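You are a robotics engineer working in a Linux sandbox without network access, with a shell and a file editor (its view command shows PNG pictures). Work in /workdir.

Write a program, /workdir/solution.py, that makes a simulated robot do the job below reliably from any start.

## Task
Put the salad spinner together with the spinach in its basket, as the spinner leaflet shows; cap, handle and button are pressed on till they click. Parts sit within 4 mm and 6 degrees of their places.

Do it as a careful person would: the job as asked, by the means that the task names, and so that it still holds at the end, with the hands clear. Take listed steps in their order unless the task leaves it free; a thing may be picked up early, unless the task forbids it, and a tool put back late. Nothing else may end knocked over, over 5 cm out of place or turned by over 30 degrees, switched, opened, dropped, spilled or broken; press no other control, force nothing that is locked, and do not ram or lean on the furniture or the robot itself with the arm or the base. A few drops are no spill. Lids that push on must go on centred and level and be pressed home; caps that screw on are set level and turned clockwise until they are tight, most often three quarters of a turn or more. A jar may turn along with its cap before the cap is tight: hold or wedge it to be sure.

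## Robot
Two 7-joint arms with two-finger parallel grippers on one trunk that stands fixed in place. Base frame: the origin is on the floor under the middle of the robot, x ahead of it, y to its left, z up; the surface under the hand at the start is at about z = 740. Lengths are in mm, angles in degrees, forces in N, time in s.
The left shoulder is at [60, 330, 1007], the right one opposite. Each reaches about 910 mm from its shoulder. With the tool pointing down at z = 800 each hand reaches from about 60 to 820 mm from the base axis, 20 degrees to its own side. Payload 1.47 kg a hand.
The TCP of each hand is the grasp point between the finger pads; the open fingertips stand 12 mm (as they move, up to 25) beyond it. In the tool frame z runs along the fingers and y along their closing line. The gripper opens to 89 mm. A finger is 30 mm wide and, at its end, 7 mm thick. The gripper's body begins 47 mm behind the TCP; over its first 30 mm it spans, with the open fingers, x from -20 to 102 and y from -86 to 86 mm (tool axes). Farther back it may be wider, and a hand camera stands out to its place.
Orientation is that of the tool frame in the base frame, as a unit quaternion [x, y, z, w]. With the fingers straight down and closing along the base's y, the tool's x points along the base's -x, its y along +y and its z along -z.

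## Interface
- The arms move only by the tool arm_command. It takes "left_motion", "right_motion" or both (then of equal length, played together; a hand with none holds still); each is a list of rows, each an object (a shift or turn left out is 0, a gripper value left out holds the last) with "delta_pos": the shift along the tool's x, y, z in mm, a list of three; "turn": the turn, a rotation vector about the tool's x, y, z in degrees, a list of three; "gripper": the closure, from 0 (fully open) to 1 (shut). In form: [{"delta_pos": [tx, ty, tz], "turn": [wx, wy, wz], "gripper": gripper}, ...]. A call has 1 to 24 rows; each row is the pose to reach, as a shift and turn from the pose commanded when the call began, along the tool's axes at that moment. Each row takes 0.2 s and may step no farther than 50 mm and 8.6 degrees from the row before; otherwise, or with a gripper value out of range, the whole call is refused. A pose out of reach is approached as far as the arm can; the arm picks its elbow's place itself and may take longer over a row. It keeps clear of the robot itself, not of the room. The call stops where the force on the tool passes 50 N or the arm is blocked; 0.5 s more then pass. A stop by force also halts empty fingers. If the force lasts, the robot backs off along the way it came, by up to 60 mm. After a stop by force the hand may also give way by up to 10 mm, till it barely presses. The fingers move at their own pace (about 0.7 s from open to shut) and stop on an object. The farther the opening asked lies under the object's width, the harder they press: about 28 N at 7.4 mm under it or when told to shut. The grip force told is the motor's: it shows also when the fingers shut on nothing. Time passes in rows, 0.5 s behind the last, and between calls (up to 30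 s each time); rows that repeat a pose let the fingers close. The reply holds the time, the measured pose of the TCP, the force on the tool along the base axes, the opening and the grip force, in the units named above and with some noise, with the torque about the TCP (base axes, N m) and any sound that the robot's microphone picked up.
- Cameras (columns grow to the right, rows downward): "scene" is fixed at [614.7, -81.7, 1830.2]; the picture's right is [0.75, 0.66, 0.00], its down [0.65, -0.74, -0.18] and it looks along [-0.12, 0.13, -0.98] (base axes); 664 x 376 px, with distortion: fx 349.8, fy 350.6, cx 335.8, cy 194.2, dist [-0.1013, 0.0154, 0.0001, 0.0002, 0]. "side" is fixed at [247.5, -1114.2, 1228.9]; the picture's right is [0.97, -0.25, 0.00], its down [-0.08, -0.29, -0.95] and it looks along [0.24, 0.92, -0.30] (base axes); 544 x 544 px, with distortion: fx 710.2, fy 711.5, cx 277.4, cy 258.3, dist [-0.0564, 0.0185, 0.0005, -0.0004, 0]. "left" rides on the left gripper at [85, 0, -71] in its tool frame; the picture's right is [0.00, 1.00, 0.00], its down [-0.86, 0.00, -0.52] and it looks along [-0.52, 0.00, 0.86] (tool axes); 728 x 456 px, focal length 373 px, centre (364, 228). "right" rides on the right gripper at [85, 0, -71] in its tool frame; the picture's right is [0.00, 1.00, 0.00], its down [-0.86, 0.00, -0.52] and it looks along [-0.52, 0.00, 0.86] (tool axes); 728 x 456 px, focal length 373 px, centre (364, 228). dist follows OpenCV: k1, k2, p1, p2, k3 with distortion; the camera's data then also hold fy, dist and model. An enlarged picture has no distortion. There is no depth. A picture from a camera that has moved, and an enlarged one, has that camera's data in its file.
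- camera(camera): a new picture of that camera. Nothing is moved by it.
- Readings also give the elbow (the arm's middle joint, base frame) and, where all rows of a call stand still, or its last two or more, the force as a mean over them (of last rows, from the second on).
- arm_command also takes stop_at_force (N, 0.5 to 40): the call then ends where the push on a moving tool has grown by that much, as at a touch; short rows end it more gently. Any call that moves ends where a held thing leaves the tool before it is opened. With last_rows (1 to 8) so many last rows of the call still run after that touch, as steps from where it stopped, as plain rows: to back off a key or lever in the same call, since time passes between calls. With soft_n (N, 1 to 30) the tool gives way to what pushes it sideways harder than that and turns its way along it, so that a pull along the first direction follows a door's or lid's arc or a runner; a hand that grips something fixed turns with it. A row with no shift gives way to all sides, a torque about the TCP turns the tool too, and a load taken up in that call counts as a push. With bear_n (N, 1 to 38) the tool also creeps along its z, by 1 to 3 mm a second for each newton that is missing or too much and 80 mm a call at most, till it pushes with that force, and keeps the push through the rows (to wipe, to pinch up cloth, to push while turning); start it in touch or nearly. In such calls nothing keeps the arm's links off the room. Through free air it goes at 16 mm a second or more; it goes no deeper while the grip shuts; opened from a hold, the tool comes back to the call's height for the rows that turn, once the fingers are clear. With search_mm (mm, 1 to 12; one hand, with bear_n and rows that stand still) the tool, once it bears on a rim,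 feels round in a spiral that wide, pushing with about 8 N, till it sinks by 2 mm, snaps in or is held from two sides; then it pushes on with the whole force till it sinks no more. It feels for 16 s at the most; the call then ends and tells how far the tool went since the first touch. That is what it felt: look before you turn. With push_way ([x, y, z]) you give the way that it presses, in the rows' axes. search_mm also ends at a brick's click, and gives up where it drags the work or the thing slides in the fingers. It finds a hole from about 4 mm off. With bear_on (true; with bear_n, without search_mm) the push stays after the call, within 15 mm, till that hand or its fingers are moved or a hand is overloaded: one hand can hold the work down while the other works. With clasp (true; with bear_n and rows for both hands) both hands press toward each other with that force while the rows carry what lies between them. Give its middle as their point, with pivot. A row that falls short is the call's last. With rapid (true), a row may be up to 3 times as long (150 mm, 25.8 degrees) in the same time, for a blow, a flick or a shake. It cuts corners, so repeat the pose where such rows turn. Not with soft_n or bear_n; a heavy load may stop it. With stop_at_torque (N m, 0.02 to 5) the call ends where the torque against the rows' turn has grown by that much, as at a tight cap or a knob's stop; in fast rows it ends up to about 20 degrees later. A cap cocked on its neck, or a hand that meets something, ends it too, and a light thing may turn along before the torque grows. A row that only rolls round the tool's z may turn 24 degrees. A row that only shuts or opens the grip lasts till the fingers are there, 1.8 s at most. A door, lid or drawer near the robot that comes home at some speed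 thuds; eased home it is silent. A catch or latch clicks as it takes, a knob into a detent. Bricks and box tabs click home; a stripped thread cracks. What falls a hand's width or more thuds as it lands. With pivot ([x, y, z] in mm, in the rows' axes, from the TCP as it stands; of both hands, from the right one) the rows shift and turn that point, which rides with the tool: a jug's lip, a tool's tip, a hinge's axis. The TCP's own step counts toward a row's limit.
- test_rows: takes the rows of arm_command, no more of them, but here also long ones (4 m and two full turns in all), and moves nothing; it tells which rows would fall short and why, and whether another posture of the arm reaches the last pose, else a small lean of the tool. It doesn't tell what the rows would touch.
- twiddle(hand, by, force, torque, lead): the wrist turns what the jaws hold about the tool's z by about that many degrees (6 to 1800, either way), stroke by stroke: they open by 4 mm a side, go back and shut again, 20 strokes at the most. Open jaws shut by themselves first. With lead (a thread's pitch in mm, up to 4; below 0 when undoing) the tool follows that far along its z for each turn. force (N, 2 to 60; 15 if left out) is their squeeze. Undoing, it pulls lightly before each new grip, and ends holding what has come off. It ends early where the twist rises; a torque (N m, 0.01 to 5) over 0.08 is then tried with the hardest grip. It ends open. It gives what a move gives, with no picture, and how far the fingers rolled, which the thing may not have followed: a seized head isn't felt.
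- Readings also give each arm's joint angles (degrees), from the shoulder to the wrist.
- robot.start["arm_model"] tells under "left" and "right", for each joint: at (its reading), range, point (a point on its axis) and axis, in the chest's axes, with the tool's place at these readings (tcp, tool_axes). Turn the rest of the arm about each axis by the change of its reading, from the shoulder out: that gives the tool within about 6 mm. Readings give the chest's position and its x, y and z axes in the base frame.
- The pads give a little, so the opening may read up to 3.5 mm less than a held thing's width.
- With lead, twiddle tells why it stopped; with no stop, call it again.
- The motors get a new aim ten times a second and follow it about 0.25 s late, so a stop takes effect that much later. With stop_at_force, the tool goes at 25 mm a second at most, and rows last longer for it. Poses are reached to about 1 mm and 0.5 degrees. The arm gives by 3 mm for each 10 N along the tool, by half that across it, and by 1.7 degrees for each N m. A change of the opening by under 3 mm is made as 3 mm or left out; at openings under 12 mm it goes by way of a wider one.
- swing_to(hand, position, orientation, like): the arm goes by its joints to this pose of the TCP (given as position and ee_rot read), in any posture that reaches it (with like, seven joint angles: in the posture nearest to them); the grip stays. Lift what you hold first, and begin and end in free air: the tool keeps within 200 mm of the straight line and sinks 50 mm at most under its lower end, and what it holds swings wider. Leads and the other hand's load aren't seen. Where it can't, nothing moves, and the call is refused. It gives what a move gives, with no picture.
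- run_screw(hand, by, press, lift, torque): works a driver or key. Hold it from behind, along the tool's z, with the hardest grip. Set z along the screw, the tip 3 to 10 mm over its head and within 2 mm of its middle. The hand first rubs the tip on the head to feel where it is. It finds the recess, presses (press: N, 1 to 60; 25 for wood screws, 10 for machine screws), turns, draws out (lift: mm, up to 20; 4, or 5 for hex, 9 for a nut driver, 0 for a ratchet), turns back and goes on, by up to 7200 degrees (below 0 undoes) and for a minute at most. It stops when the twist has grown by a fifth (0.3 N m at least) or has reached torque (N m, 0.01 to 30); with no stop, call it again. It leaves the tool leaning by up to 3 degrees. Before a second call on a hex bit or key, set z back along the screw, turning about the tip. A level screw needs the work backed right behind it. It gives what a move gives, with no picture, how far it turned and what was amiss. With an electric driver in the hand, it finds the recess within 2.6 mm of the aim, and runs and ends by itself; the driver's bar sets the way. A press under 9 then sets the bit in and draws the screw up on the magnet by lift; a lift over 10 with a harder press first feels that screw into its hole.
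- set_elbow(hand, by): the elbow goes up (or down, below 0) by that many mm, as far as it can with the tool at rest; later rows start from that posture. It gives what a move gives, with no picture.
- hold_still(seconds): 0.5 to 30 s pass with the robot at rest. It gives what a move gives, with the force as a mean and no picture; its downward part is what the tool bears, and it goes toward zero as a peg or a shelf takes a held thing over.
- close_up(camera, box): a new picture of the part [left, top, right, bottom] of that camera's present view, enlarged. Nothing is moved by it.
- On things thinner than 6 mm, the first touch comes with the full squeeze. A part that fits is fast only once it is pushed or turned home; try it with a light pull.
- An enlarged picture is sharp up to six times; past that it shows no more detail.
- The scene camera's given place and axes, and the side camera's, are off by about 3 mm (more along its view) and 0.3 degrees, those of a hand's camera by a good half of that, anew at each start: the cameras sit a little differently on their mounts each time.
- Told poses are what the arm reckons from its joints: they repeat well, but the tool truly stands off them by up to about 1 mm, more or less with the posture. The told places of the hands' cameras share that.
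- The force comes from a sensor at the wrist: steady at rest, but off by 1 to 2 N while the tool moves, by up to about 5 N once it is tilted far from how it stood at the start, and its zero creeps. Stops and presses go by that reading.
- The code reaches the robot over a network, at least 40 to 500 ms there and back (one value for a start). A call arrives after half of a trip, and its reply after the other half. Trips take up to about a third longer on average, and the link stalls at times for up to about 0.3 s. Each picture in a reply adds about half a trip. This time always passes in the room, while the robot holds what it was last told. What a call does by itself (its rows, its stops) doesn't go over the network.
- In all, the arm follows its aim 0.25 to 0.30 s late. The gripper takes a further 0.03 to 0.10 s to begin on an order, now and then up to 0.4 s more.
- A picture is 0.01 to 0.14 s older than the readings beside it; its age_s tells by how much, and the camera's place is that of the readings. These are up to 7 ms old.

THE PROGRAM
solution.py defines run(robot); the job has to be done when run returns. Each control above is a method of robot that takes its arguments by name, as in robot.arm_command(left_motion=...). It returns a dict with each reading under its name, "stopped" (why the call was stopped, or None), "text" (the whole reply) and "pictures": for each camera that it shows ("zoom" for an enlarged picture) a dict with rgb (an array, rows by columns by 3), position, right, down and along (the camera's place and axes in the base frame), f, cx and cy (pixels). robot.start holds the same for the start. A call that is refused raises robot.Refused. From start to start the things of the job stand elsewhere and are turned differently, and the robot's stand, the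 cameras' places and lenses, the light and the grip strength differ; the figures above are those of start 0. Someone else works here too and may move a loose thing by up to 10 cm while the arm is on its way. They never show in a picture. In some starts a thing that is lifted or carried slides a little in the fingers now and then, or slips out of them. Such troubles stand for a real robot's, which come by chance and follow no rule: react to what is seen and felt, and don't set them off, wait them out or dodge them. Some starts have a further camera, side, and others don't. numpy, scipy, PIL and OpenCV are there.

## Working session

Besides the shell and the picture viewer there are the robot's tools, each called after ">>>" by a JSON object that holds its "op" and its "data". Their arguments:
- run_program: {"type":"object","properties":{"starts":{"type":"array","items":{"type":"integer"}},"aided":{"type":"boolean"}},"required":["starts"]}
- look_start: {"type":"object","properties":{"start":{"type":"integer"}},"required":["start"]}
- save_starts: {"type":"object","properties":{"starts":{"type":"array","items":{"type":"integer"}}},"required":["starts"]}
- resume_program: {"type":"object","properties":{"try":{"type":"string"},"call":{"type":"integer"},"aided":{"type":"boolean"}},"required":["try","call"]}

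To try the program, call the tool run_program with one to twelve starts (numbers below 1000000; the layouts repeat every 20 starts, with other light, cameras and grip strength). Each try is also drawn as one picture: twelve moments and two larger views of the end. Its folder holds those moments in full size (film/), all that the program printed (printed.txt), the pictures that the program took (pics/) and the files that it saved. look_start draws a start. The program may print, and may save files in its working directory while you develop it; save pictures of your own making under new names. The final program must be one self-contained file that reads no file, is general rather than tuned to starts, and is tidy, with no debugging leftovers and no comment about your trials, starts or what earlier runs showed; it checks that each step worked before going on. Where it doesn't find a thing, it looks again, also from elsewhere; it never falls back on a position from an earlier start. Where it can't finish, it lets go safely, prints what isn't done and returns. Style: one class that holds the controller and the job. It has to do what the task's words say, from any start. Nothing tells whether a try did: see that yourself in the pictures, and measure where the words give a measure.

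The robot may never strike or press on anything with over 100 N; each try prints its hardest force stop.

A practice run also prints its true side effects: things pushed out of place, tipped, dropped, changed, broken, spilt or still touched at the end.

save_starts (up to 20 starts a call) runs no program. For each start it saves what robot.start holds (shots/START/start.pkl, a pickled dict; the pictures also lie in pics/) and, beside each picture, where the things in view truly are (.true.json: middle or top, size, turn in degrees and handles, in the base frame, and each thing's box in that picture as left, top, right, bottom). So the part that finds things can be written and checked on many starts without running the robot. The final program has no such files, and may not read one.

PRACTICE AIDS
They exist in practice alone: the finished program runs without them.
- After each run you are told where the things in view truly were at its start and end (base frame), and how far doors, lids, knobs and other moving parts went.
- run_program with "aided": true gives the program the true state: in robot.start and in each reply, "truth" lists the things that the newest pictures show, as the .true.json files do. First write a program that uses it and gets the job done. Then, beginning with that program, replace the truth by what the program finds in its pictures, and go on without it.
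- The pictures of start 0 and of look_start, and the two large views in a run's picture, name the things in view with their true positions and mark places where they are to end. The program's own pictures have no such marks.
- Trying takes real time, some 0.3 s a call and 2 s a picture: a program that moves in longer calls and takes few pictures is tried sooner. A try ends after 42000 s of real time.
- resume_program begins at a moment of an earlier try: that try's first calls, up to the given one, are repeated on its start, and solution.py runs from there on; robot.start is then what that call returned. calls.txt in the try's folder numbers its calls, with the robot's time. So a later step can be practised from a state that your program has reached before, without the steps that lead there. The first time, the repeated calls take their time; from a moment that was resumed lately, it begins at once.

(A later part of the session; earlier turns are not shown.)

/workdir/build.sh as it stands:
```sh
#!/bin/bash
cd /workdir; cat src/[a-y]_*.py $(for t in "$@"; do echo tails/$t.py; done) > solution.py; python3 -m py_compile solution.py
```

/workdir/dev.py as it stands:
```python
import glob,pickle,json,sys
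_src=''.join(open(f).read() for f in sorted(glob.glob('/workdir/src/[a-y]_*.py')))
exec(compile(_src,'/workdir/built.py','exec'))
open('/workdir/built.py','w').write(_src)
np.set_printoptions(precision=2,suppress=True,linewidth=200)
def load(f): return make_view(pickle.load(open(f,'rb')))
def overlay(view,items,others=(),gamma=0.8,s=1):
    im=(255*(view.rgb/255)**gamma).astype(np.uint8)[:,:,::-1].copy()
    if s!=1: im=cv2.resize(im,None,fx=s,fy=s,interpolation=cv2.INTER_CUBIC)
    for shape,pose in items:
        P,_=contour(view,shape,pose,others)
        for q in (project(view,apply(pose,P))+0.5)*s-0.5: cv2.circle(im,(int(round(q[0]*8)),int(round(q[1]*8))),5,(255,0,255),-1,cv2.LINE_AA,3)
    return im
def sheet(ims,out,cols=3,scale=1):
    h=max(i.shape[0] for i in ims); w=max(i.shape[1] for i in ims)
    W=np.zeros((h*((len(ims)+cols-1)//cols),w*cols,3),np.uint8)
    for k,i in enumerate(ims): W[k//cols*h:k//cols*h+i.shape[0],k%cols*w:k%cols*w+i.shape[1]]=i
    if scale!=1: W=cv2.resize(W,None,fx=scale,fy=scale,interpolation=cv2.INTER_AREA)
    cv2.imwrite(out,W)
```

```bash
cd /workdir; cat src/a_geometry.py src/c_parts.py src/e_search.py src/g_plan.py
```

```text
import re
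from functools import cache
from itertools import product
from types import SimpleNamespace as Record

import cv2
import numpy as np
from scipy import ndimage
from scipy.spatial.transform import Rotation

# ------------------------------------------------------------------ geometry

X, Y, Z = np.eye(3)


def unit(v):
    return v / np.maximum(np.linalg.norm(v, axis=-1, keepdims=True), 1e-12)


def turn(vector):
    """Rotation matrix of a rotation vector in degrees."""
    return Rotation.from_rotvec(vector, degrees=True).as_matrix()


def turn_of(matrix):
    return Rotation.from_matrix(matrix[:3, :3]).as_rotvec(degrees=True)


def frame(place=(0, 0, 0), axes=np.eye(3)):
    pose = np.eye(4)
    pose[:3, :3], pose[:3, 3] = axes, place
    return pose


def upright(place, yaw=0.0):
    return frame(place, turn(yaw * Z))


def inverse(pose):
    return frame(-pose[:3, :3].T @ pose[:3, 3], pose[:3, :3].T)


def apply(pose, points):
    return np.asarray(points, float) @ pose[:3, :3].T + pose[:3, 3]


def shifted(pose, by):
    return frame(pose[:3, 3] + by, pose[:3, :3])


def bearing(v):
    return np.degrees(np.arctan2(v[1], v[0]))


def heading(angle):
    return np.array([np.cos(np.radians(angle)), np.sin(np.radians(angle)), 0.0])


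def wrap(angle, period=360.0):
    return (angle + period / 2) % period - period / 2


def lean(pose):
    """Angle between a thing's own axis and the vertical."""
    return np.degrees(np.arccos(np.clip(pose[2, 2], -1, 1)))


def apart(a, b):
    """Level distance between two poses."""
    return np.linalg.norm(a[:2, 3] - b[:2, 3])
# ---------------------------------------------------------------- the parts

def rounded(radius, top, fillet):
    """Profile of a rounded upper edge and of the top behind it."""
    return [*((radius + fillet * (np.cos(a) - 1), top + fillet * (np.sin(a) - 1))
              for a in np.linspace(0, np.pi / 2, 5)), (0, top)]


def toothed(teeth, tip, root, height):
    return loft([(0, 0), (tip, 0), (tip, height), (0, height)], cogs(teeth, root / tip, 0.9 / tip, 1.9 / tip))


def part(colour, hull, body, key=(), pitch=0, period=0):
    """colour and hull (corners of the outer profile) serve to spot it. body is its main piece, which repeats
    every pitch degrees; key holds the pieces that tell its turn, which repeats every period degrees."""
    points = np.vstack([piece.points for piece in (*body, *key)])
    return Record(colour=colour, hull=np.array(hull, float), body=body, key=list(key), shape=[*body, *key],
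                  pitch=pitch, period=period, radius=np.hypot(*points.T[:2]).max(), height=points[:, 2].max(),
                  cloud=points[np.unique(np.round(points / 1.5), axis=0, return_index=True)[1]])


FINE = ring(96)
SOCKET, AXLE, CRANK = -50.0, 42.0, 21.0

PARTS = {
    'bowl': part('white', [(16, 4), (16, 8)], [
        loft([(0, 4), (16, 4), (16, 8), (5, 8), (5, 18.8), (1.5, 24), (0, 24)]),
        loft([(86, 94.5), (86, 95), (83.5, 95), (83.5, 94.5)], FINE)]),
    'basket': part('green', [(58, 0), (74, 72)], [
        loft([(5.7, 0), (58, 0), (73, 66), (74, 72), (71, 72), (55.5, 3), (10.5, 3), (10.5, 14.3), (5.7, 14.3),
              (5.7, 0)], FINE)]),
    'spinach': part('leaf', [(20, 8), (20, 30), (12, 40)], [loft([(0, 0), (14, 0), (20, 6), *rounded(20, 40, 8)])]),
    'disc': part('white', [(75, 6), (75, 8)], [
        loft([(0, 0), (67.4, 0), (69.3, 4), (69.3, 6), (75, 6), (75, 8), (12, 8), (12, 18), (7, 18), (7, 22),
              (6, 23), (0, 23)], FINE)], [
        loft([(4, 23), (4, 39), (2, 43), (0, 43)], SQUARE)], period=90),
    'lid': part('green', [(89, 6), (89, 10)], [
        loft([(7.8, 6), (79, 0), (81, 4), (81, 6), (89, 6), (89, 9), (88, 10), (7.8, 10), (7.8, 6)], FINE)], [
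        loft([(16.5, 10), (14.5, 10), (14.5, 25.2), (13.7, 26), (9.5, 26), (9.5, 10)], at=(SOCKET, 0)),
        loft([(7, 10), (5, 10), (5, 24), (3.5, 24), (3.5, 30.5), (2, 33), (0, 33)], at=(AXLE, 0))], period=360),
    'gear': part('orange', [(12, 0), (12, 16)], [toothed(12, 13, 10.4, 16)], [
        loft([(6.5, 16), (4.45, 16), (4.45, 0), (6.5, 0)], SQUARE, solid=False)], pitch=30, period=90),
    'wheel': part('white', [(29.5, 13)], [
        toothed(30, 30.7, 28.1, 13), loft([(7.5, 13), (5.5, 13), (5.5, 0)], solid=False)], [
        loft([(5.5, 13), (3.5, 13), (3.5, 24.4), (2, 27), (0, 27)], at=(CRANK, 0))], pitch=12, period=360),
    'cap': part('black', [(9.5, 0), (9.5, 14)], [loft([(0, 0), (9.5, 0), *rounded(9.5, 15, 2)])]),
    'handle': part('green', [(14, 6), (14, 18)], [
        loft([(0, 0), (9, 0), (9, 18.6), (11.5, 22.8), *rounded(11.5, 36, 4)])]),
    'button': part('red', [(9, 0), (13, 20), (13, 28)], [
        loft([(0, 0), (7, 0), (9, 2.7), (9, 20), (13, 20), *rounded(13, 30, 2.7)])]),
}
BOWL_FROM_ASIDE = part('white', [], [
    loft([(0, 0), (62, 0), (73, 10), (80, 32), (86, 95), (83.5, 95), (83.5, 94.5)], FINE, solid=False)])


def tint(view, colour):
    """How much of a colour each pixel has; a part of that colour stands out by about 1."""
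    if colour not in view.cache:
        r, g, b = cv2.split(cv2.GaussianBlur(view.rgb, (0, 0), 0.8))
        green = np.clip((g - np.maximum(0.9 * r, b)) / (g + 15) / 0.25, 0, 1)
        view.cache[colour] = np.float32({
            'green': lambda: green * np.clip((g - 30) / 50, 0, 1),
            'leaf': lambda: green * np.clip((190 - g) / 70, 0, 1),
            'red': lambda: np.clip(((r - np.maximum(g, b)) / (r + 15) - 0.3) / 0.2, 0, 1),
            'orange': lambda: np.clip((np.minimum(r - g, 0.8 * (g - b) * r / (g + 15)) / (r + 15) - 0.1) / 0.2, 0, 1.5),
            'black': lambda: 2 * np.log(270 / (np.maximum(np.maximum(r, g), b) + 15)) * (1 - green),
            'white': lambda: np.minimum(np.minimum(r, g), b) / 25,
        }[colour]())
    return view.cache[colour]


def stand_out(view, part, feet):
    """How well the part's outline, standing at each of these places, parts its colour from the rest."""
    ways = ring(20)
    sight = feet + part.hull[-1, 1] * Z - view.origin
    slant = sight[:, :2] @ ways.T / -sight[:, 2:]
    radius, height = np.moveaxis(part.hull[(part.hull[:, 0] + slant[..., None] * part.hull[:, 1]).argmax(2)], 2, 0)
    margin = 2.0 + 0.04 * part.hull[:, 0].max()
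    levels, seen = [], True
    for offset in (-margin, margin):
        points = feet[:, None] + np.dstack([(radius + offset)[..., None] * ways, height])
        pixels = project(view, points)
        levels.append(sample(tint(view, part.colour), pixels))
        seen = seen & (sample(clear_of_fingers(view), pixels) > 0.5) & in_picture(view, pixels)
    return (np.clip(levels[0] - levels[1], -1, 1) * seen).sum(1) / np.maximum(seen.sum(1), 15)


def clear_of_fingers(view):
    if 'clear' not in view.cache:
        mask = np.ones(view.rgb.shape[:2], np.float32)
        for low, high in finger_boxes(view.opening):
            corners = np.stack(np.meshgrid(*zip(low - 1.5, high + 1.5)), -1).reshape(-1, 3)
            for side in (1, -1):
                pixels = project(view, apply(view.tool, corners * [1, side, 1]))
                cv2.fillConvexPoly(mask, cv2.convexHull(pixels.astype(np.int32)), 0)
        view.cache['clear'] = mask
    return view.cache['clear']


def spots(view, part, centre, reach, most=4):
    """The likeliest places of a part within reach of a centre, as (score, place), best first."""
    step = 1.5 + part.hull[:, 0].max() / 30
    feet = lattice(centre, reach, step)
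    pixels = project(view, feet + part.hull[-1, 1] * Z)
    feet = feet[in_picture(view, pixels)]
    found = []
    scores = stand_out(view, part, feet) if len(feet) else []
    while len(found) < most and len(feet):
        near = lattice(feet[scores.argmax()], step, step / 4)
        fine = stand_out(view, part, near)
        weight = np.exp((fine - fine.max()) / 0.02)
        found.append((fine.max(), weight @ near / weight.sum()))
        others = np.linalg.norm(feet - found[-1][1], axis=1) > 1.5 * part.hull[:, 0].max()
        feet, scores = feet[others], scores[others]
    return sorted(found, key=lambda spot: -spot[0])


def spinach_bearings(view, basket):
    """Where spinach hides the rings and spokes of the basket's floor, as bearings from its hub."""
    patch, angles = lattice(np.zeros(3), 14, 0.6), np.arange(0, 360, 5)
    offsets = np.array([36 * heading(angle) + patch[np.linalg.norm(patch, axis=1) < 14] for angle in angles])
    points, outward, image = basket[:3, 3] + 3 * Z + offsets, unit(offsets), smooth(view, 1.0)[..., 2]
    a, b = (sample(image, project(view, points + 0.4 * way)) - sample(image, project(view, points - 0.4 * way))
            for way in (outward, np.cross(Z, outward)))
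    order = (np.hypot(a, b) * np.cos(4 * np.arctan2(a, b))).sum(1) / (np.hypot(a, b).sum(1) + 1e-6)
    order = ndimage.gaussian_filter1d(order, 3.5, mode='wrap')
    return angles[(order < 0.19) & (order == ndimage.minimum_filter1d(order, 15, mode='wrap'))].tolist()


def lattice(centre, reach, step, axes=np.eye(3)[:2]):
    line = np.arange(-round(reach / step), round(reach / step) + 1) * step
    return centre + np.stack(np.meshgrid(*[line] * len(axes)), -1).reshape(-1, len(axes)) @ axes


def colour_balance(view):
    """Gains that make the palest things in a view, short of glare, neutral."""
    pixels = view.rgb[(view.rgb.max(2) < 250) & (clear_of_fingers(view) > 0)]
    paleness = pixels.min(1)
    pale = np.median(pixels[paleness >= np.percentile(paleness, 88)], 0)
    return np.clip(pale.mean() / pale, 0.75, 1.3)


FINGER_EDGES = np.array([[[11, 0, -1.55], [-10, 0, -1.55]], [[-14.4, 0, -7], [-14.4, 0, -30]],
                         [[15.2, 6.2, -1.8], [15.2, 3.6, -1.8]], [[15.2, 7.4, -16], [15.2, 7.4, -4]]])


def camera_mount(view):
    """Where a camera truly sits on its hand, from where it sees the outlines of the dark fingers."""
    ends = FINGER_EDGES + [0, view.opening / 2, fingertip(view.opening)]
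    ends = apply(view.tool, np.vstack([ends, ends[:, ::-1] * [1, -1, 1]]))
    points = np.linspace(ends[:, 0], ends[:, 1], 16, axis=1).reshape(-1, 3)
    normals = edge_normals(view, points, np.repeat(unit(ends[:, 1] - ends[:, 0]), 16, 0))
    shift = np.zeros(3)
    for spacing in (0.7, 0.2, 0.05):
        light = cv2.GaussianBlur(view.rgb.mean(2), (0, 0), 0.8 + spacing)
        shifts = lattice(shift, 7 * spacing, spacing, view.axes * [[1], [1], [2.3]])
        pixels = project(view, points - shifts[:, None])
        contrast = sample(light, pixels + normals) - sample(light, pixels - normals)
        shift = shifts[np.sqrt(np.maximum(contrast, 0)).mean(1).argmax()]
    return LENS @ frame(view.axes @ shift)


def best_shift(view, shape, poses, shifts, others=(), blur=0.6):
    """Of some poses, each under some shifts, the one that best agrees with the view."""
    scores = np.array([agreement(view, shape, pose, others, shifts, blur) for pose in poses])
    pose, shift = np.unravel_index(scores.argmax(), scores.shape)
    return shifted(poses[pose], shifts[shift])


def spun(pose, angles):
    return [pose @ upright(np.zeros(3), angle) for angle in angles]


def measure(view, part, guesses, shifts, spread, others=(), axes=np.eye(3), turn_known=True):
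    """A part's pose and its edge score. The search starts from each guess under each shift."""
    if not turn_known and part.pitch:
        guesses = [pose for guess in guesses for pose in spun(guess, np.arange(0, part.pitch, part.pitch / 6))]
    shape = part.shape if turn_known else part.body
    pose = best_shift(view, shape, guesses, shifts, others)
    if part.key and not turn_known:
        pose = fit(view, shape, pose, spread, others, axes)
        turns = spun(pose, np.arange(0, part.period, part.pitch or 3))
        pose = best_shift(view, part.key, turns, np.zeros((1, 3)), [*others, (part.body, pose)], blur=0.4)
    pose = fit(view, part.shape, pose, spread, others, axes)
    return pose, agreement(view, part.shape, pose, others)[0]


def right_way_up(view, cap):
    """The cap's pose, turned end for end if the end that a view shows says so: the open one has a dark middle."""
    flipped = cap @ frame(PARTS['cap'].height * Z, turn(180 * X))
    facing = unit(view.origin - cap[:3, 3]) @ cap[:3, 2]
    open_end, shut_end = (flipped, cap) if facing > 0 else (cap, flipped)
    circles = np.multiply.outer([2.4, 6.5], [heading(angle) for angle in range(0, 360, 15)])
    middle, rim = np.median(sample(view.rgb, project(view, apply(open_end, circles))).mean(2), 1) + 3
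    return cap if abs(facing) < 0.35 else open_end if middle < 0.6 * rim else shut_end


def coloured(view, part, pose):
    """Whether a view has a part's colour where that part is thought to be."""
    return np.percentile(sample(tint(view, part.colour), project(view, apply(pose, part.cloud))), 80) > 0.3


# ------------------------------------------------------------------ the plan

TABLE, TRAY, RIM, LID_YAW = 740.0, 744.0, 752.0, -90.0
PITCHES = (0, 12, -12, 24, -24)


def step(name, base, seat, width, low, middle, at=0.0, every=15, pitches=PITCHES, mark=None, click=False):
    """A part and its seat in the frame of the part that carries it; mark is what shows that seat.

    The fingers take it where it is so wide, so far out along its x, between the heights low and middle
    and above; they may come at a yaw of every so many degrees and at the given pitches."""
    return Record(name=name, part=PARTS[name], base=base, seat=np.array(seat, float), width=width, low=low,
                  middle=middle, at=at, every=every, pitches=pitches, mark=mark, click=click,
                  pose=None, home=None, taken=False, seated=False, clicked=False)


def leaflet_steps():
    shaft = part('white', [], PARTS['disc'].key, pitch=90, period=90)
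    teeth = part('white', [], PARTS['wheel'].body, pitch=12, period=12)
    crank = part('white', [], PARTS['wheel'].shape)
    socket, axle = (part('green', [], [piece]) for piece in PARTS['lid'].key)
    return [
        step('basket', 'bowl', (0, 0, 8), 21, 3.8, 10, pitches=[0]),
        *(step('spinach', 'basket', (31.5, 0, 8), 40, 7.5, 20, pitches=(*PITCHES, 34, -34)) for _ in range(3)),
        step('disc', 'basket', (0, 0, 66), 8, 25, 32, every=90),
        step('lid', 'disc', (0, 0, 15), 29, 11.5, 19, at=SOCKET, every=180),
        step('gear', 'disc', (0, 0, 25), 24, 1.5, 9, mark=shaft),
        step('wheel', 'lid', (AXLE, 0, 10), 7, 14, 20, at=CRANK, mark=axle),
        step('cap', 'wheel', (0, 0, 15), 19, 1.5, 9, mark=teeth, click=True),
        step('handle', 'wheel', (CRANK, 0, 14), 23, 17.5, 27.5, mark=crank, click=True),
        step('button', 'lid', (SOCKET, 0, 12), 26, 16.5, 24, mark=socket, click=True)]


def grips(thing):
    """The ways to hold a part, as (pitch, tool pose in the part's frame). No pad reaches below thing.low."""
    room = thing.middle - thing.low
    tipped = round(lean(thing.pose)) * (lean(thing.pose) > 30)
    for pitch in sorted({side * tipped + pitch for pitch in thing.pitches for side in (1, -1)}):
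        c, s, _ = np.abs(heading(pitch))
        deep = min(room / (c + s), 7.5 if c > s else thing.width / 2 - 2.5)
        aside = np.sign(pitch) * np.clip(15.5 - (room - deep * c) / (s + 1e-9), 0, 13)
        for yaw in range(0, 360, thing.every):
            axes = pointing(yaw + 90, pitch)
            yield pitch, frame([thing.at, 0, thing.middle] + axes @ [aside, 0, deep - fingertip(thing.width)], axes)


def loose_grips(thing):
    """Ways to hold a small part however it lies, by its sides, its ends or askew, as (cost, width, tool pose)."""
    axis, height = thing.pose[:3, 2], thing.part.height
    girth, waist = (59, 6.5) if thing.name == 'wheel' else (thing.width, thing.middle)
    for yaw in bearing(axis) + np.arange(0, 360, 15):
        endwise = abs(pointing(yaw)[:, 1] @ axis)
        askew, middle = 0.15 < endwise < 0.96, waist if endwise < 0.3 else height / 2
        width = np.hypot(height, girth) if askew else height if endwise > 0.5 else girth
        for pitch, (aside, deep) in product(range(-36, 49, 12), [(0, 5), *product((11, -11), (5, 2))]):
            axes = pointing(yaw, pitch)
            place = apply(thing.pose, middle * Z) + axes @ [aside, 0, deep - fingertip(width)]
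            yield 30 * askew + abs(aside) / 11 + 5 * (5 - deep), width, frame(place, axes)


def letting_go(part, tilt):
    """The cost of letting a small part go at a tilt: it then stands, lies, stands on its head, or may do either."""
    steady = 66 if part.radius > 15 else 26
    return np.interp(tilt, [0, steady, steady + 1, 74, 75, 115, 116, 170, 180], [0, 8, 99, 99, 25, 30, 99, 99, 50])


def resting(part, place, axes):
    """The pose of a part that is turned in some way and rests with its middle over a place."""
    depth = -((part.cloud - part.height / 2 * Z) @ axes[2]).min()
    return frame(place + depth * Z - axes @ (part.height / 2 * Z), axes)


def tumbled(part, place):
    """The poses in which a part may rest at a place: those tipped over, and those upside down."""
    def height(tilt):
        return apply(resting(part, place, turn(tilt * Y)), part.height / 2 * Z)[2]

    if part.radius < 15:
        groups = [15, 30, min(range(72, 92, 2), key=height)], [180]
    else:
        groups = [8, 16, 24, 32, 40], [min(range(180, 220), key=height)]
    return [[resting(part, place, turn(yaw * Z) @ turn(tilt * Y))
             for tilt in tilts for yaw in range(0, 360, 10 if 20 < tilt < 180 else 30)] for tilts in groups]


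def pose_near(view, part, place, others, may_lie):
    """The pose and edge score of a part that rests near a place, upright or else in any way."""
    pose, score = measure(view, part, [upright(place)], lattice(np.zeros(3), 4, 1),
                          [2, 2, 1, 0.3, 0.3, 5 * bool(part.period)], others, turn_known=False)
    for guesses in tumbled(part, place) if may_lie or score < 0.52 else ():
        other, rival = measure(view, part, guesses, lattice(np.zeros(3), 7, 1), [2, 2, 2, 3, 3, 8], others,
                               turn_known=False)
        if rival - 0.07 > score:
            pose, score = other, rival - 0.07
    return pose, score


def level(pose, height, yaw, period):
    """A pose set upright at a height, with that of its like turns which is nearest to a yaw."""
    return upright([*pose[:2, 3], height], yaw + (wrap(bearing(pose[:3, 0]) - yaw, period) if period else 0))


def middle_of(thing):
    return apply(thing.pose, thing.part.height / 2 * Z)


CELL, AREA = 2.0, np.array([600, 900])


def cells(points):
    """Where points fall in a map of heights that covers the table."""
    return tuple(np.clip(np.round(points[..., :2] / CELL + [0, AREA[1] / 2]).astype(int), 0, AREA - 1).T)


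def widened(heights, margin):
    size = 2 * round(margin / CELL) + 1
    return cv2.dilate(heights, cv2.getStructuringElement(cv2.MORPH_ELLIPSE, (size, size)))


def sunk(heights, points):
    """How deep the deepest of some points lies in a map of heights."""
    return (heights[cells(points)] - points[:, 2]).max()
```

```bash
cd /workdir; cat tails/log.py tails/drop.py; cat lg.sh; cat rv.py
```

```text
# ---- development logging
import pickle,sys,time,traceback
np.set_printoptions(precision=1,suppress=True,linewidth=200)
_L=open('log.txt','w',buffering=1); _D=Record(k=0,truth=[],job=None,calls=0)
def log(*a): _print(*a,file=_L)
_print=print
def print(*a): _print(*a); log('PRINT',*a)
def _kind(part): return 'bowl' if part is BOWL_FROM_ASIDE else [k for k,p in PARTS.items() if p is part or any(part.shape[0] is b for b in p.shape)][0]
def _err(kind,pose):
    h=PARTS[kind].height; c=apply(pose,h/2*Z); T=[t for t in _D.truth if t['name'].endswith(kind)]
    if not T: return 'at %s lean %.1f yaw %.1f'%(pose[:3,3],lean(pose),bearing(pose[:3,0]))
    t=min(T,key=lambda t:np.linalg.norm(t['centre']-c)); p=PARTS[kind].period
    if kind=='bowl': c=apply(pose,47.5*Z)
    return 'z %.1f err %s yaw %.1f lean %.1f/%s true %s'%(pose[2,3],c-t['centre'],wrap(bearing(pose[:3,0])-t['yaw'],p) if p else 0,lean(pose),t['tilt'],t['centre'])
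def _caller(n=2): return sys._getframe(n).f_code.co_name
_measure=measure
def measure(view,part,*a,**k):
    pose,s=_measure(view,part,*a,**k)
    log('  MEASURE',_caller(),_caller(3),_kind(part),'#%d'%view.k,'score %.2f'%s,_err(_kind(part),pose))
    pickle.dump((_kind(part),pose,a,{q:v for q,v in k.items()}) if 0 else (_kind(part),pose),open('v%03d.fit'%view.k,'wb'))
    return pose,s
_spots=spots
def spots(view,part,centre,reach,most=4):
    r=_spots(view,part,centre,reach,most)
    log('  SPOTS',_caller(),_kind(part),'#%d'%view.k,reach,*['%.2f@%d,%d'%(s,*p[:2]) for s,p in r[:5]], _err('spinach',upright(r[0][1])) if r and part is PARTS['spinach'] and most==1 else '')
    return r
_make_view=make_view
def make_view(picture,tool,opening,**k):
    v=_make_view(picture,tool,opening,**k); _D.k+=1; v.k=_D.k
    j=_D.job
    pickle.dump(dict(picture,rgb=cv2.imencode('.jpg',picture['rgb'],[cv2.IMWRITE_JPEG_QUALITY,98,cv2.IMWRITE_JPEG_SAMPLING_FACTOR,cv2.IMWRITE_JPEG_SAMPLING_FACTOR_444])[1],tool=tool,opening=opening,lens=k,truth=_D.truth,
        poses=[(t.name,t.pose,t.seated) for t in j.things],why=(_caller(3),_caller(4))),open('v%03d.pkl'%v.k,'wb'))
    return v
class _Robot:
    def __init__(s,r): s.r=r; s.start=r.start; s.Refused=r.Refused
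    def __getattr__(s,n):
        f=getattr(s.r,n)
        def call(**k):
            r=f(**k); _D.calls+=1
            if r.get('truth'): _D.truth=r['truth']
            if n=='arm_command':
                h=[q for q in k if q.endswith('_motion')][0][:-7]; rows=k[h+'_motion']
                extra=['TOUCH' if 'as much as was asked' in l else l[:300] for l in r['text'].split('\n') if not l.startswith(('left_','right_','time','chest','left joints','right joints'))]
                st=[x.name for x in traceback.extract_stack()[-7:-2] if x.name not in('follow','persist','run','move','assemble','cross')]
                T=frame(r[h+'_position'],Rotation.from_quat(r[h+'_ee_rot']).as_matrix())
                log(_D.calls,'%.0fs'%r['time'],h[0],'/'.join(st),len(rows),np.array(r[h+'_position']),'yaw %.0f lean %.0f'%(wrap(bearing(T[:3,1])-90),180-lean(T)),'F',np.array(r[h+'_contact_force']),'o',r[h+'_opening'],r[h+'_grip_force'],'J',*np.round(r[h+'_joint angles']).astype(int).tolist(),*['%s=%s'%(q,v) for q,v in k.items() if q in('bear_n','search_mm')],extra or '')
            elif n=='swing_to': log(_D.calls,'SWING',k['hand'],r[k['hand']+'_joint angles'],r['stopped'])
            return r
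        return call
def _wrap(name,after):
    f=getattr(SpinnerJob,name)
    def g(self,*a,**k):
        r=f(self,*a,**k); after(self,r,*a,**k); return r
    g.__code__=g.__code__.replace(co_name='run'); setattr(SpinnerJob,name,g)
_wrap('sight_seat',lambda s,r,hand,t: log('  SEAT',t.name,'#%d'%_D.k,r,_err(t.base,s.named[t.base].pose)))
_wrap('confirm',lambda s,r,hand,t: log('DONE' if t.seated else 'NOTDONE',r,t.name,_err(t.name,t.pose)))
_sb=spinach_bearings
def spinach_bearings(view,b):
    r=_sb(view,b); log('  BEARINGS','#%d'%view.k,[int(a) for a in r],[(round(bearing(np.array(t['centre'])-b[:3,3]))%360,t['centre'][2],t['tilt']) for t in _D.truth if 'spinach' in t['name']]); return r
def run(robot):
    _D.job=j=SpinnerJob(_Robot(robot)); t0=time.process_time()
    try: j.run()
    except Exception: print(traceback.format_exc()[-900:])
    log('cpu',time.process_time()-t0,'calls',_D.calls)

# ---- development: drops made on purpose, to practise the recovery
DROPS={'gear':2,'wheel':1,'cap':2,'handle':2,'button':2}
SKIP_SPINACH=3
_follow=SpinnerJob.follow; _run=run
def follow(self,hand,path,pace,**o):
    t=self.load(hand)
    if t and pace==25 and self.held.tries==1 and DROPS.get(t.name,0)>0 and gap(self.tool(hand),path[-1])[0]>100:
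        DROPS[t.name]-=1
        path=in_steps([self.tool(hand),*path],pace)[:24]; k=_D.rng.integers(max(1,len(path)//2),len(path))
        rows=[{'delta_pos':s[:3,3].tolist(),'turn':turn_of(s).tolist()} for s in [inverse(self.tool(hand))@p for p in path[:k+2]]]
        for r in rows[k:]: r['gripper']=1-(t.width+12)/WIDEST
        at=(path[k]@inverse(self.held.grip))[:3,3]
        self.command(hand,rows); self.robot.hold_still(seconds=2)
        self.robot.camera(camera='scene')
        T=[q for q in _D.truth if q['name'].endswith(t.name)]
        log('DROP',t.name,'row',k,len(path),'from',at,'r %.0f'%np.linalg.norm((at-self.bowl.pose[:3,3])[:2]),[(q['centre'],'tilt',q['tilt'],'r %.0f'%np.linalg.norm((q['centre']-self.bowl.pose[:3,3])[:2])) for q in T])
        self.check_hold()
    return _follow(self,hand,path,pace,**o)
SpinnerJob.follow=follow
def run(robot):
    _D.job=j=SpinnerJob(_Robot(robot)); _D.rng=np.random.default_rng(int(robot.start['pictures']['scene']['rgb'].sum())); t0=time.process_time()
    _a=j.assemble; j.assemble=lambda t: None if any(t is s for s in j.steps[1:1+SKIP_SPINACH]) else _a(t)
    _p=j.persist; _f=j.find; lost=[]
    def find(t):
        if lost.count(t.name)>1: raise RuntimeError('lost')
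        try: return _f(t)
        except RuntimeError as e:
            if 'not to be seen' in str(e): lost.append(t.name)
            raise
    j.find=find
    def persist(action,*a):
        try: return _p(action,*a)
        except RuntimeError as e:
            if not a or a[0].name not in ('gear','cap','handle','button','spinach'): raise
            log('PRINT GAVE UP',a[0].name,e)
            if j.held: j.set_down()
            if a[0].pose[2,3]>800 and not a[0].seated: a[0].pose=None
    j.persist=persist
    try: j.run()
    except Exception: print(traceback.format_exc()[-900:])
    log('cpu',time.process_time()-t0,'calls',_D.calls)
#!/bin/bash
# lg.sh run from to : compact view of a log
sed -E 's/\["(left|right) joints allow[^"]*"(, )?\]?//; s/stopped in row ([0-9]+) \((left|right) hand\): the force on the tool.*/TOUCH/; s/ J( -?[0-9]+){6}/ J7/; s/  +/ /g' runs/$1*/log.txt | awk -v a=$2 -v b=$3 '/^[0-9]+ /{n=$1} n>=a && n<=b' | cut -c1-${4:-190}
from dev import *
def run_dir(r): return sorted(glob.glob(f'/workdir/runs/{r}*'))[0]
_M={}
def vload(r,k):
    d=pickle.load(open(f'{run_dir(r)}/v{k:03d}.pkl','rb')); d['rgb']=cv2.imdecode(d['rgb'],1)
    if 'shift' in d['lens']:
        for q in (2,4):
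            e=pickle.load(open(f'{run_dir(r)}/v{q:03d}.pkl','rb'))
            if (e['lens']['shift']==d['lens']['shift']).all():
                if (r,q) not in _M: e['rgb']=cv2.imdecode(e['rgb'],1); _M[r,q]=camera_mount(make_view(e,e['tool'],e['opening']))
                d['lens']=dict(mount=_M[r,q],balance=d['lens']['balance']); break
    v=make_view(d,d['tool'],d['opening'],**d['lens']); v.truth=d['truth']; v.poses=d['poses']; v.why=d['why']; v.k=k
    try: v.fit=pickle.load(open(f'{run_dir(r)}/v{k:03d}.fit','rb'))
    except FileNotFoundError: v.fit=None
    return v
def show(v,items=None):
    v2=Record(**vars(v)); v2.rgb=np.clip(v.rgb,0,255)
    im=overlay(v2,items if items is not None else [(PARTS[v.fit[0]].shape,v.fit[1])] if v.fit else [])
    cv2.putText(im,f'{v.k} {v.why}',(5,18),0,0.6,(255,0,255),2); return im
if __name__=='__main__':
    ims=[]; r=None
    for a in sys.argv[3:]:
        if ':' in a: r,a=a.split(':')
        ims.append(show(vload(r,int(a))))
    sheet(ims,'/workdir/v.png',int(sys.argv[1]),float(sys.argv[2]))
```

```bash
cd /workdir; sed -i '/^_print=lambda/d' tails/big.py; cat tails/big.py; ./build.sh log drop big
```

```text
DROPS={'basket':2,'spinach':3,'disc':2,'lid':2}
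SKIP_SPINACH=0
_assemble=SpinnerJob.assemble
SpinnerJob.assemble=lambda self,t: _assemble(self,t) if t.name in DROPS else None
```

>>> {"op": "run_program", "data": {"starts": [1,7], "aided": true}}

```text
start 1: the program ran to its end; ended at 810 s after 460 calls; force stops 0; side effects: none; picture: runs/034_start1/film.png
truly, at the start (base frame, mm): spinner bowl middle [579.0, 27.0, 788.0], turned -76.0 degrees; spinner basket middle [649.0, 251.0, 780.0], turned -89.0 degrees; bunch of fresh spinach middle [687.0, 399.0, 764.0], turned -89.0 degrees; bunch of fresh spinach middle [620.0, 378.0, 764.0], turned -29.0 degrees; bunch of fresh spinach middle [527.0, 207.0, 764.0], turned -111.0 degrees; drive disc middle [512.0, 352.0, 765.0], turned -89.0 degrees; spinner lid middle [651.0, -198.0, 760.0], turned -90.0 degrees; small gear middle [693.0, -368.0, 752.0], turned -113.0 degrees; crank wheel middle [498.0, -132.0, 757.0], turned -132.0 degrees; axle cap middle [523.0, -267.0, 751.0], turned 145.0 degrees; crank handle middle [463.0, -258.0, 755.0], turned -117.0 degrees; brake button middle [573.0, -340.0, 759.0], turned -94.0 degrees; grey tray middle [598.0, -240.0, 745.0], turned -90.0 degrees; grey tray middle [582.0, 302.0, 745.0], turned -89.0 degrees
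truly, at the end (base frame, mm): spinner bowl middle [579.0, 26.0, 788.0], turned -75.0 degrees; spinner basket middle [578.0, 26.0, 784.0], turned -105.0 degrees; bunch of fresh spinach middle [608.0, 44.0, 771.0], turned 25.0 degrees; bunch of fresh spinach middle [496.0, 86.0, 760.0], turned -93.0 degrees; bunch of fresh spinach middle [581.0, -9.0, 771.0], turned 157.0 degrees; drive disc middle [579.0, 27.0, 835.0], turned -91.0 degrees; spinner lid middle [625.0, -107.0, 806.0], turned -89.0 degrees; small gear middle [693.0, -368.0, 752.0], turned -113.0 degrees; crank wheel middle [498.0, -132.0, 757.0], turned -132.0 degrees; axle cap middle [523.0, -267.0, 751.0], turned 145.0 degrees; crank handle middle [462.0, -257.0, 755.0], turned -172.0 degrees; brake button middle [573.0, -340.0, 759.0], turned -94.0 degrees; grey tray middle [598.0, -240.0, 745.0], turned -90.0 degrees; grey tray middle [582.0, 302.0, 745.0], turned -89.0 degrees; spinner leaflet middle [902.0, -8.0, 873.0], turned -80.0 degrees
Trying again: the basket has slipped out of the fingers.
Trying again: the spinach has slipped out of the fingers.
Trying again: the spinach has slipped out of the fingers.
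Trying again: the spinach is no longer where it was.
Trying again: the spinach is no longer where it was.
Trying again: the spinach is no longer where it was.
Trying again: the spinach is no longer where it was.
Trying again: the spinach is no longer where it was.
Trying again: the spinach is no longer where it was.
Trying again: the spinach is no longer where it was.
Trying again: the spinach is no longer where it was.
Trying again: the spinach is no longer where it was.
Trying again: the spinach is no longer where it was.
Trying again: the spinach has slipped out of the fingers.
Trying again: the spinach has slipped out of the fingers.
Trying again: the disc has slipped out of the fingers.
Trying again: the disc has slipped out of the fingers.
Trying again: the lid has slipped out of the fingers.
Trying again: the lid is not to be seen.
Trying again: the fingers cannot get down to the lid.
Trying again: the lid is not to be seen.
Trying again: lost.
Trying again: lost.
Trying again: lost.
Trying again: lost.
Trying again: lost.
Trying again: lost.
Trying again: lost.
Stopped because lost. Not yet in place: spinach, lid, gear, wheel, cap, handle, button

start 7: the program ran to its end; ended at 1119 s after 703 calls; force stops 0; side effects: none; picture: runs/034_start7/film.png
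truly, at the start (base frame, mm): spinner bowl middle [407.0, -25.0, 788.0], turned 169.0 degrees; spinner basket middle [502.0, 197.0, 780.0], turned -88.0 degrees; bunch of fresh spinach middle [540.0, 345.0, 764.0], turned -88.0 degrees; bunch of fresh spinach middle [472.0, 324.0, 764.0], turned -28.0 degrees; bunch of fresh spinach middle [357.0, 169.0, 764.0], turned 81.0 degrees; drive disc middle [365.0, 298.0, 765.0], turned -88.0 degrees; spinner lid middle [501.0, -248.0, 760.0], turned -90.0 degrees; small gear middle [541.0, -389.0, 752.0], turned -168.0 degrees; crank wheel middle [338.0, -215.0, 757.0], turned -143.0 degrees; axle cap middle [501.0, -411.0, 751.0], turned 165.0 degrees; crank handle middle [321.0, -267.0, 755.0], turned 101.0 degrees; brake button middle [358.0, -416.0, 759.0], turned 49.0 degrees; grey tray middle [448.0, -290.0, 745.0], turned -90.0 degrees; spinner leaflet middle [742.0, 12.0, 873.0], turned -92.0 degrees; grey tray middle [434.0, 247.0, 745.0], turned -88.0 degrees
truly, at the end (base frame, mm): spinner bowl middle [453.0, -47.0, 788.0], turned -179.0 degrees; spinner basket middle [454.0, -49.0, 785.0], turned -136.0 degrees; bunch of fresh spinach middle [485.0, -47.0, 771.0], turned -98.0 degrees; bunch of fresh spinach middle [267.0, -49.0, 759.0], turned -161.0 degrees; bunch of fresh spinach middle [417.0, -55.0, 772.0], turned -12.0 degrees; drive disc middle [455.0, -53.0, 836.0], turned -90.0 degrees; spinner lid middle [472.0, -124.0, 848.0], turned -87.0 degrees; small gear middle [541.0, -389.0, 752.0], turned -168.0 degrees; crank wheel middle [338.0, -215.0, 757.0], turned -143.0 degrees; axle cap middle [501.0, -411.0, 751.0], turned 165.0 degrees; crank handle middle [319.0, -267.0, 755.0], turned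 156.0 degrees; brake button middle [358.0, -416.0, 759.0], turned 49.0 degrees; grey tray middle [448.0, -290.0, 745.0], turned -90.0 degrees; grey tray middle [434.0, 248.0, 745.0], turned -88.0 degrees; spinner leaflet middle [742.0, 12.0, 873.0], turned -92.0 degrees
Trying again: the basket has slipped out of the fingers.
Trying again: there is no way to take the basket.
Trying again: there is no way to take the basket.
Trying again: the basket is not to be seen.
Trying again: the spinach has slipped out of the fingers.
Trying again: the spinach has slipped out of the fingers.
Trying again: the spinach has slipped out of the fingers.
Trying again: the spinach has slipped out of the fingers.
Trying again: the spinach must first be set down in a better pose.
Trying again: the spinach must first be set down in a better pose.
Trying again: the spinach must first be set down in a better pose.
Trying again: the spinach must first be set down in a better pose.
Trying again: the spinach must first be set down in a better pose.
Trying again: the spinach must first be set down in a better pose.
Trying again: the spinach must first be set down in a better pose.
Trying again: the spinach must first be set down in a better pose.
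Trying again: the spinach must first be set down in a better pose.
Trying again: the spinach has slipped out of the fingers.
Trying again: the spinach is no longer where it was.
Trying again: the disc has slipped out of the fingers.
Trying again: the disc has slipped out of the fingers.
Trying again: the lid has slipped out of the fingers.
Trying again: the lid is not to be seen.
Trying again: there is no way to take the lid.
Trying again: the spinner is not to be seen.
Trying again: the spinner is not to be seen.
Trying again: the spinner is not to be seen.
Trying again: the spinner is not to be seen.
Trying again: the spinner is not to be seen.
Trying again: the spinner is not to be seen.
Trying again: the spinner is not to be seen.
Trying again: the spinner is not to be seen.
Stopped because the spinner is not to be seen. Not yet in place: spinach, lid, gear, wheel, cap, handle, button
```

```bash
cd /workdir; grep -nE "^(DROP|DONE|PRINT)" runs/034*/log.txt | sed -E 's/runs.034_//; s/log.txt://; s/PRINT Trying again: //; s/array//g' | cut -c1-230 | uniq -f1 | grep -v "lost\."
```

```text
start1/74:DROP basket row 11 12 from [578.6  26.6 853.1] r 0 [([580.0, 27.0, 784.0], 'tilt', 0, 'r 1')]
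start1/75:the basket has slipped out of the fingers.
start1/79:DONE True basket z 748.0 err [-0.7  0.3  0. ] yaw 0.0 lean 0.0/0 true [580.0, 27.0, 784.0]
start1/97:DROP spinach row 10 11 from [579.5  -3.6 853. ] r 31 [([687.0, 399.0, 764.0], 'tilt', 0, 'r 387'), ([620.0, 378.0, 764.0], 'tilt', 0, 'r 353'), ([556.0, 2.0, 771.0], 'tilt', 90, 'r 34')]
start1/98:the spinach has slipped out of the fingers.
start1/103:DONE True spinach z 751.0 err [-3.7  6.4  0. ] yaw 0.0 lean 0.0/90 true [556.0, 2.0, 771.0]
start1/120:DROP spinach row 12 16 from [612.6 101.3 853.1] r 81 [([687.0, 399.0, 764.0], 'tilt', 0, 'r 387'), ([534.0, 134.0, 759.0], 'tilt', 90, 'r 116'), ([556.0, 2.0, 771.0], 'tilt', 90, 'r 34')]
start1/121:the spinach has slipped out of the fingers.
start1/137:the spinach is no longer where it was.
start1/291:PRINT GAVE UP spinach the spinach is no longer where it was
start1/310:DROP spinach row 10 18 from [637.9 160.2 798.9] r 145 [([720.0, 187.0, 763.0], 'tilt', 93, 'r 213'), ([534.0, 134.0, 759.0], 'tilt', 90, 'r 116'), ([556.0, 2.0, 771.0], 'tilt', 90, 'r 34')]
start1/311:the spinach has slipped out of the fingers.
start1/334:DONE True spinach z 751.0 err [-6.9  6.1  0. ] yaw 0.0 lean 0.0/90 true [561.0, 0.0, 771.0]
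start1/352:DROP disc row 9 16 from [549.4 166.9 853. ] r 143 [([544.0, 180.0, 781.0], 'tilt', 15, 'r 157')]
start1/353:the disc has slipped out of the fingers.
start1/394:DROP disc row 3 7 from [561.9  90.7 858.1] r 66 [([548.0, 194.0, 770.0], 'tilt', 4, 'r 170')]
start1/395:the disc has slipped out of the fingers.
start1/455:DONE True disc z 814.0 err [-0.4 -0.3  0.5] yaw 1.2 lean 0.0/0 true [579.0, 27.0, 835.0]
start1/478:DROP lid row 6 12 from [615.5 -83.  855.9] r 116 [([625.0, -107.0, 806.0], 'tilt', 38, 'r 141')]
start1/479:the lid has slipped out of the fingers.
start1/548:the lid is not to be seen.
start1/581:the fingers cannot get down to the lid.
start1/636:the lid is not to be seen.
start7/76:DROP basket row 9 12 from [426.   19.  853.1] r 49 [([438.0, -37.0, 859.0], 'tilt', 13, 'r 33')]
start7/77:the basket has slipped out of the fingers.
start7/88:there is no way to take the basket.
start7/168:the basket is not to be seen.
start7/171:DONE True basket z 748.0 err [-0.2  0.4  0. ] yaw 0.0 lean 0.0/0 true [453.0, -47.0, 784.0]
start7/189:DROP spinach row 10 13 from [435.2 -32.9 853. ] r 22 [([540.0, 345.0, 764.0], 'tilt', 0, 'r 401'), ([472.0, 324.0, 764.0], 'tilt', 0, 'r 371'), ([417.0, -53.0, 771.0], 'tilt', 72, 'r 36')]
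start7/190:the spinach has slipped out of the fingers.
start7/195:DONE True spinach z 751.0 err [3.  3.5 0. ] yaw 0.0 lean 0.0/72 true [417.0, -53.0, 771.0]
start7/213:DROP spinach row 13 18 from [497.6  50.5 853. ] r 107 [([610.0, -20.0, 759.0], 'tilt', 90, 'r 159'), ([472.0, 324.0, 764.0], 'tilt', 0, 'r 371'), ([417.0, -54.0, 772.0], 'tilt', 72, 'r 37')]
start7/214:the spinach has slipped out of the fingers.
start7/253:DROP spinach row 3 6 from [521.4 -79.7 853. ] r 76 [([572.0, 86.0, 759.0], 'tilt', 90, 'r 178'), ([472.0, 324.0, 764.0], 'tilt', 0, 'r 371'), ([417.0, -54.0, 772.0], 'tilt', 72, 'r 37')]
start7/254:the spinach has slipped out of the fingers.
start7/288:DONE True spinach z 751.0 err [-0.3 -9.2  1. ] yaw 0.0 lean 0.0/90 true [485.0, -46.0, 770.0]
start7/304:the spinach must first be set down in a better pose.
start7/491:the spinach has slipped out of the fingers.
start7/510:the spinach is no longer where it was.
start7/524:PRINT GAVE UP spinach the spinach is no longer where it was
start7/543:DROP disc row 11 16 from [428.7  49.3 853. ] r 99 [([417.0, 124.0, 781.0], 'tilt', 15, 'r 174')]
start7/544:the disc has slipped out of the fingers.
start7/593:DROP disc row 4 8 from [436.6  16.8 858.7] r 65 [([449.0, 114.0, 772.0], 'tilt', 6, 'r 161')]
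start7/594:the disc has slipped out of the fingers.
start7/651:DONE True disc z 814.0 err [-0.3  0.2  0.5] yaw -0.6 lean 0.0/0 true [454.0, -49.0, 835.0]
start7/673:DROP lid row 9 10 from [453.8 -49.3 875.1] r 1 [([472.0, -124.0, 848.0], 'tilt', 17, 'r 77')]
start7/674:the lid has slipped out of the fingers.
start7/736:the lid is not to be seen.
start7/786:there is no way to take the lid.
start7/807:the spinner is not to be seen.
start7/969:PRINT Stopped because the spinner is not to be seen. Not yet in place: spinach, lid, gear, wheel, cap, handle, button
```

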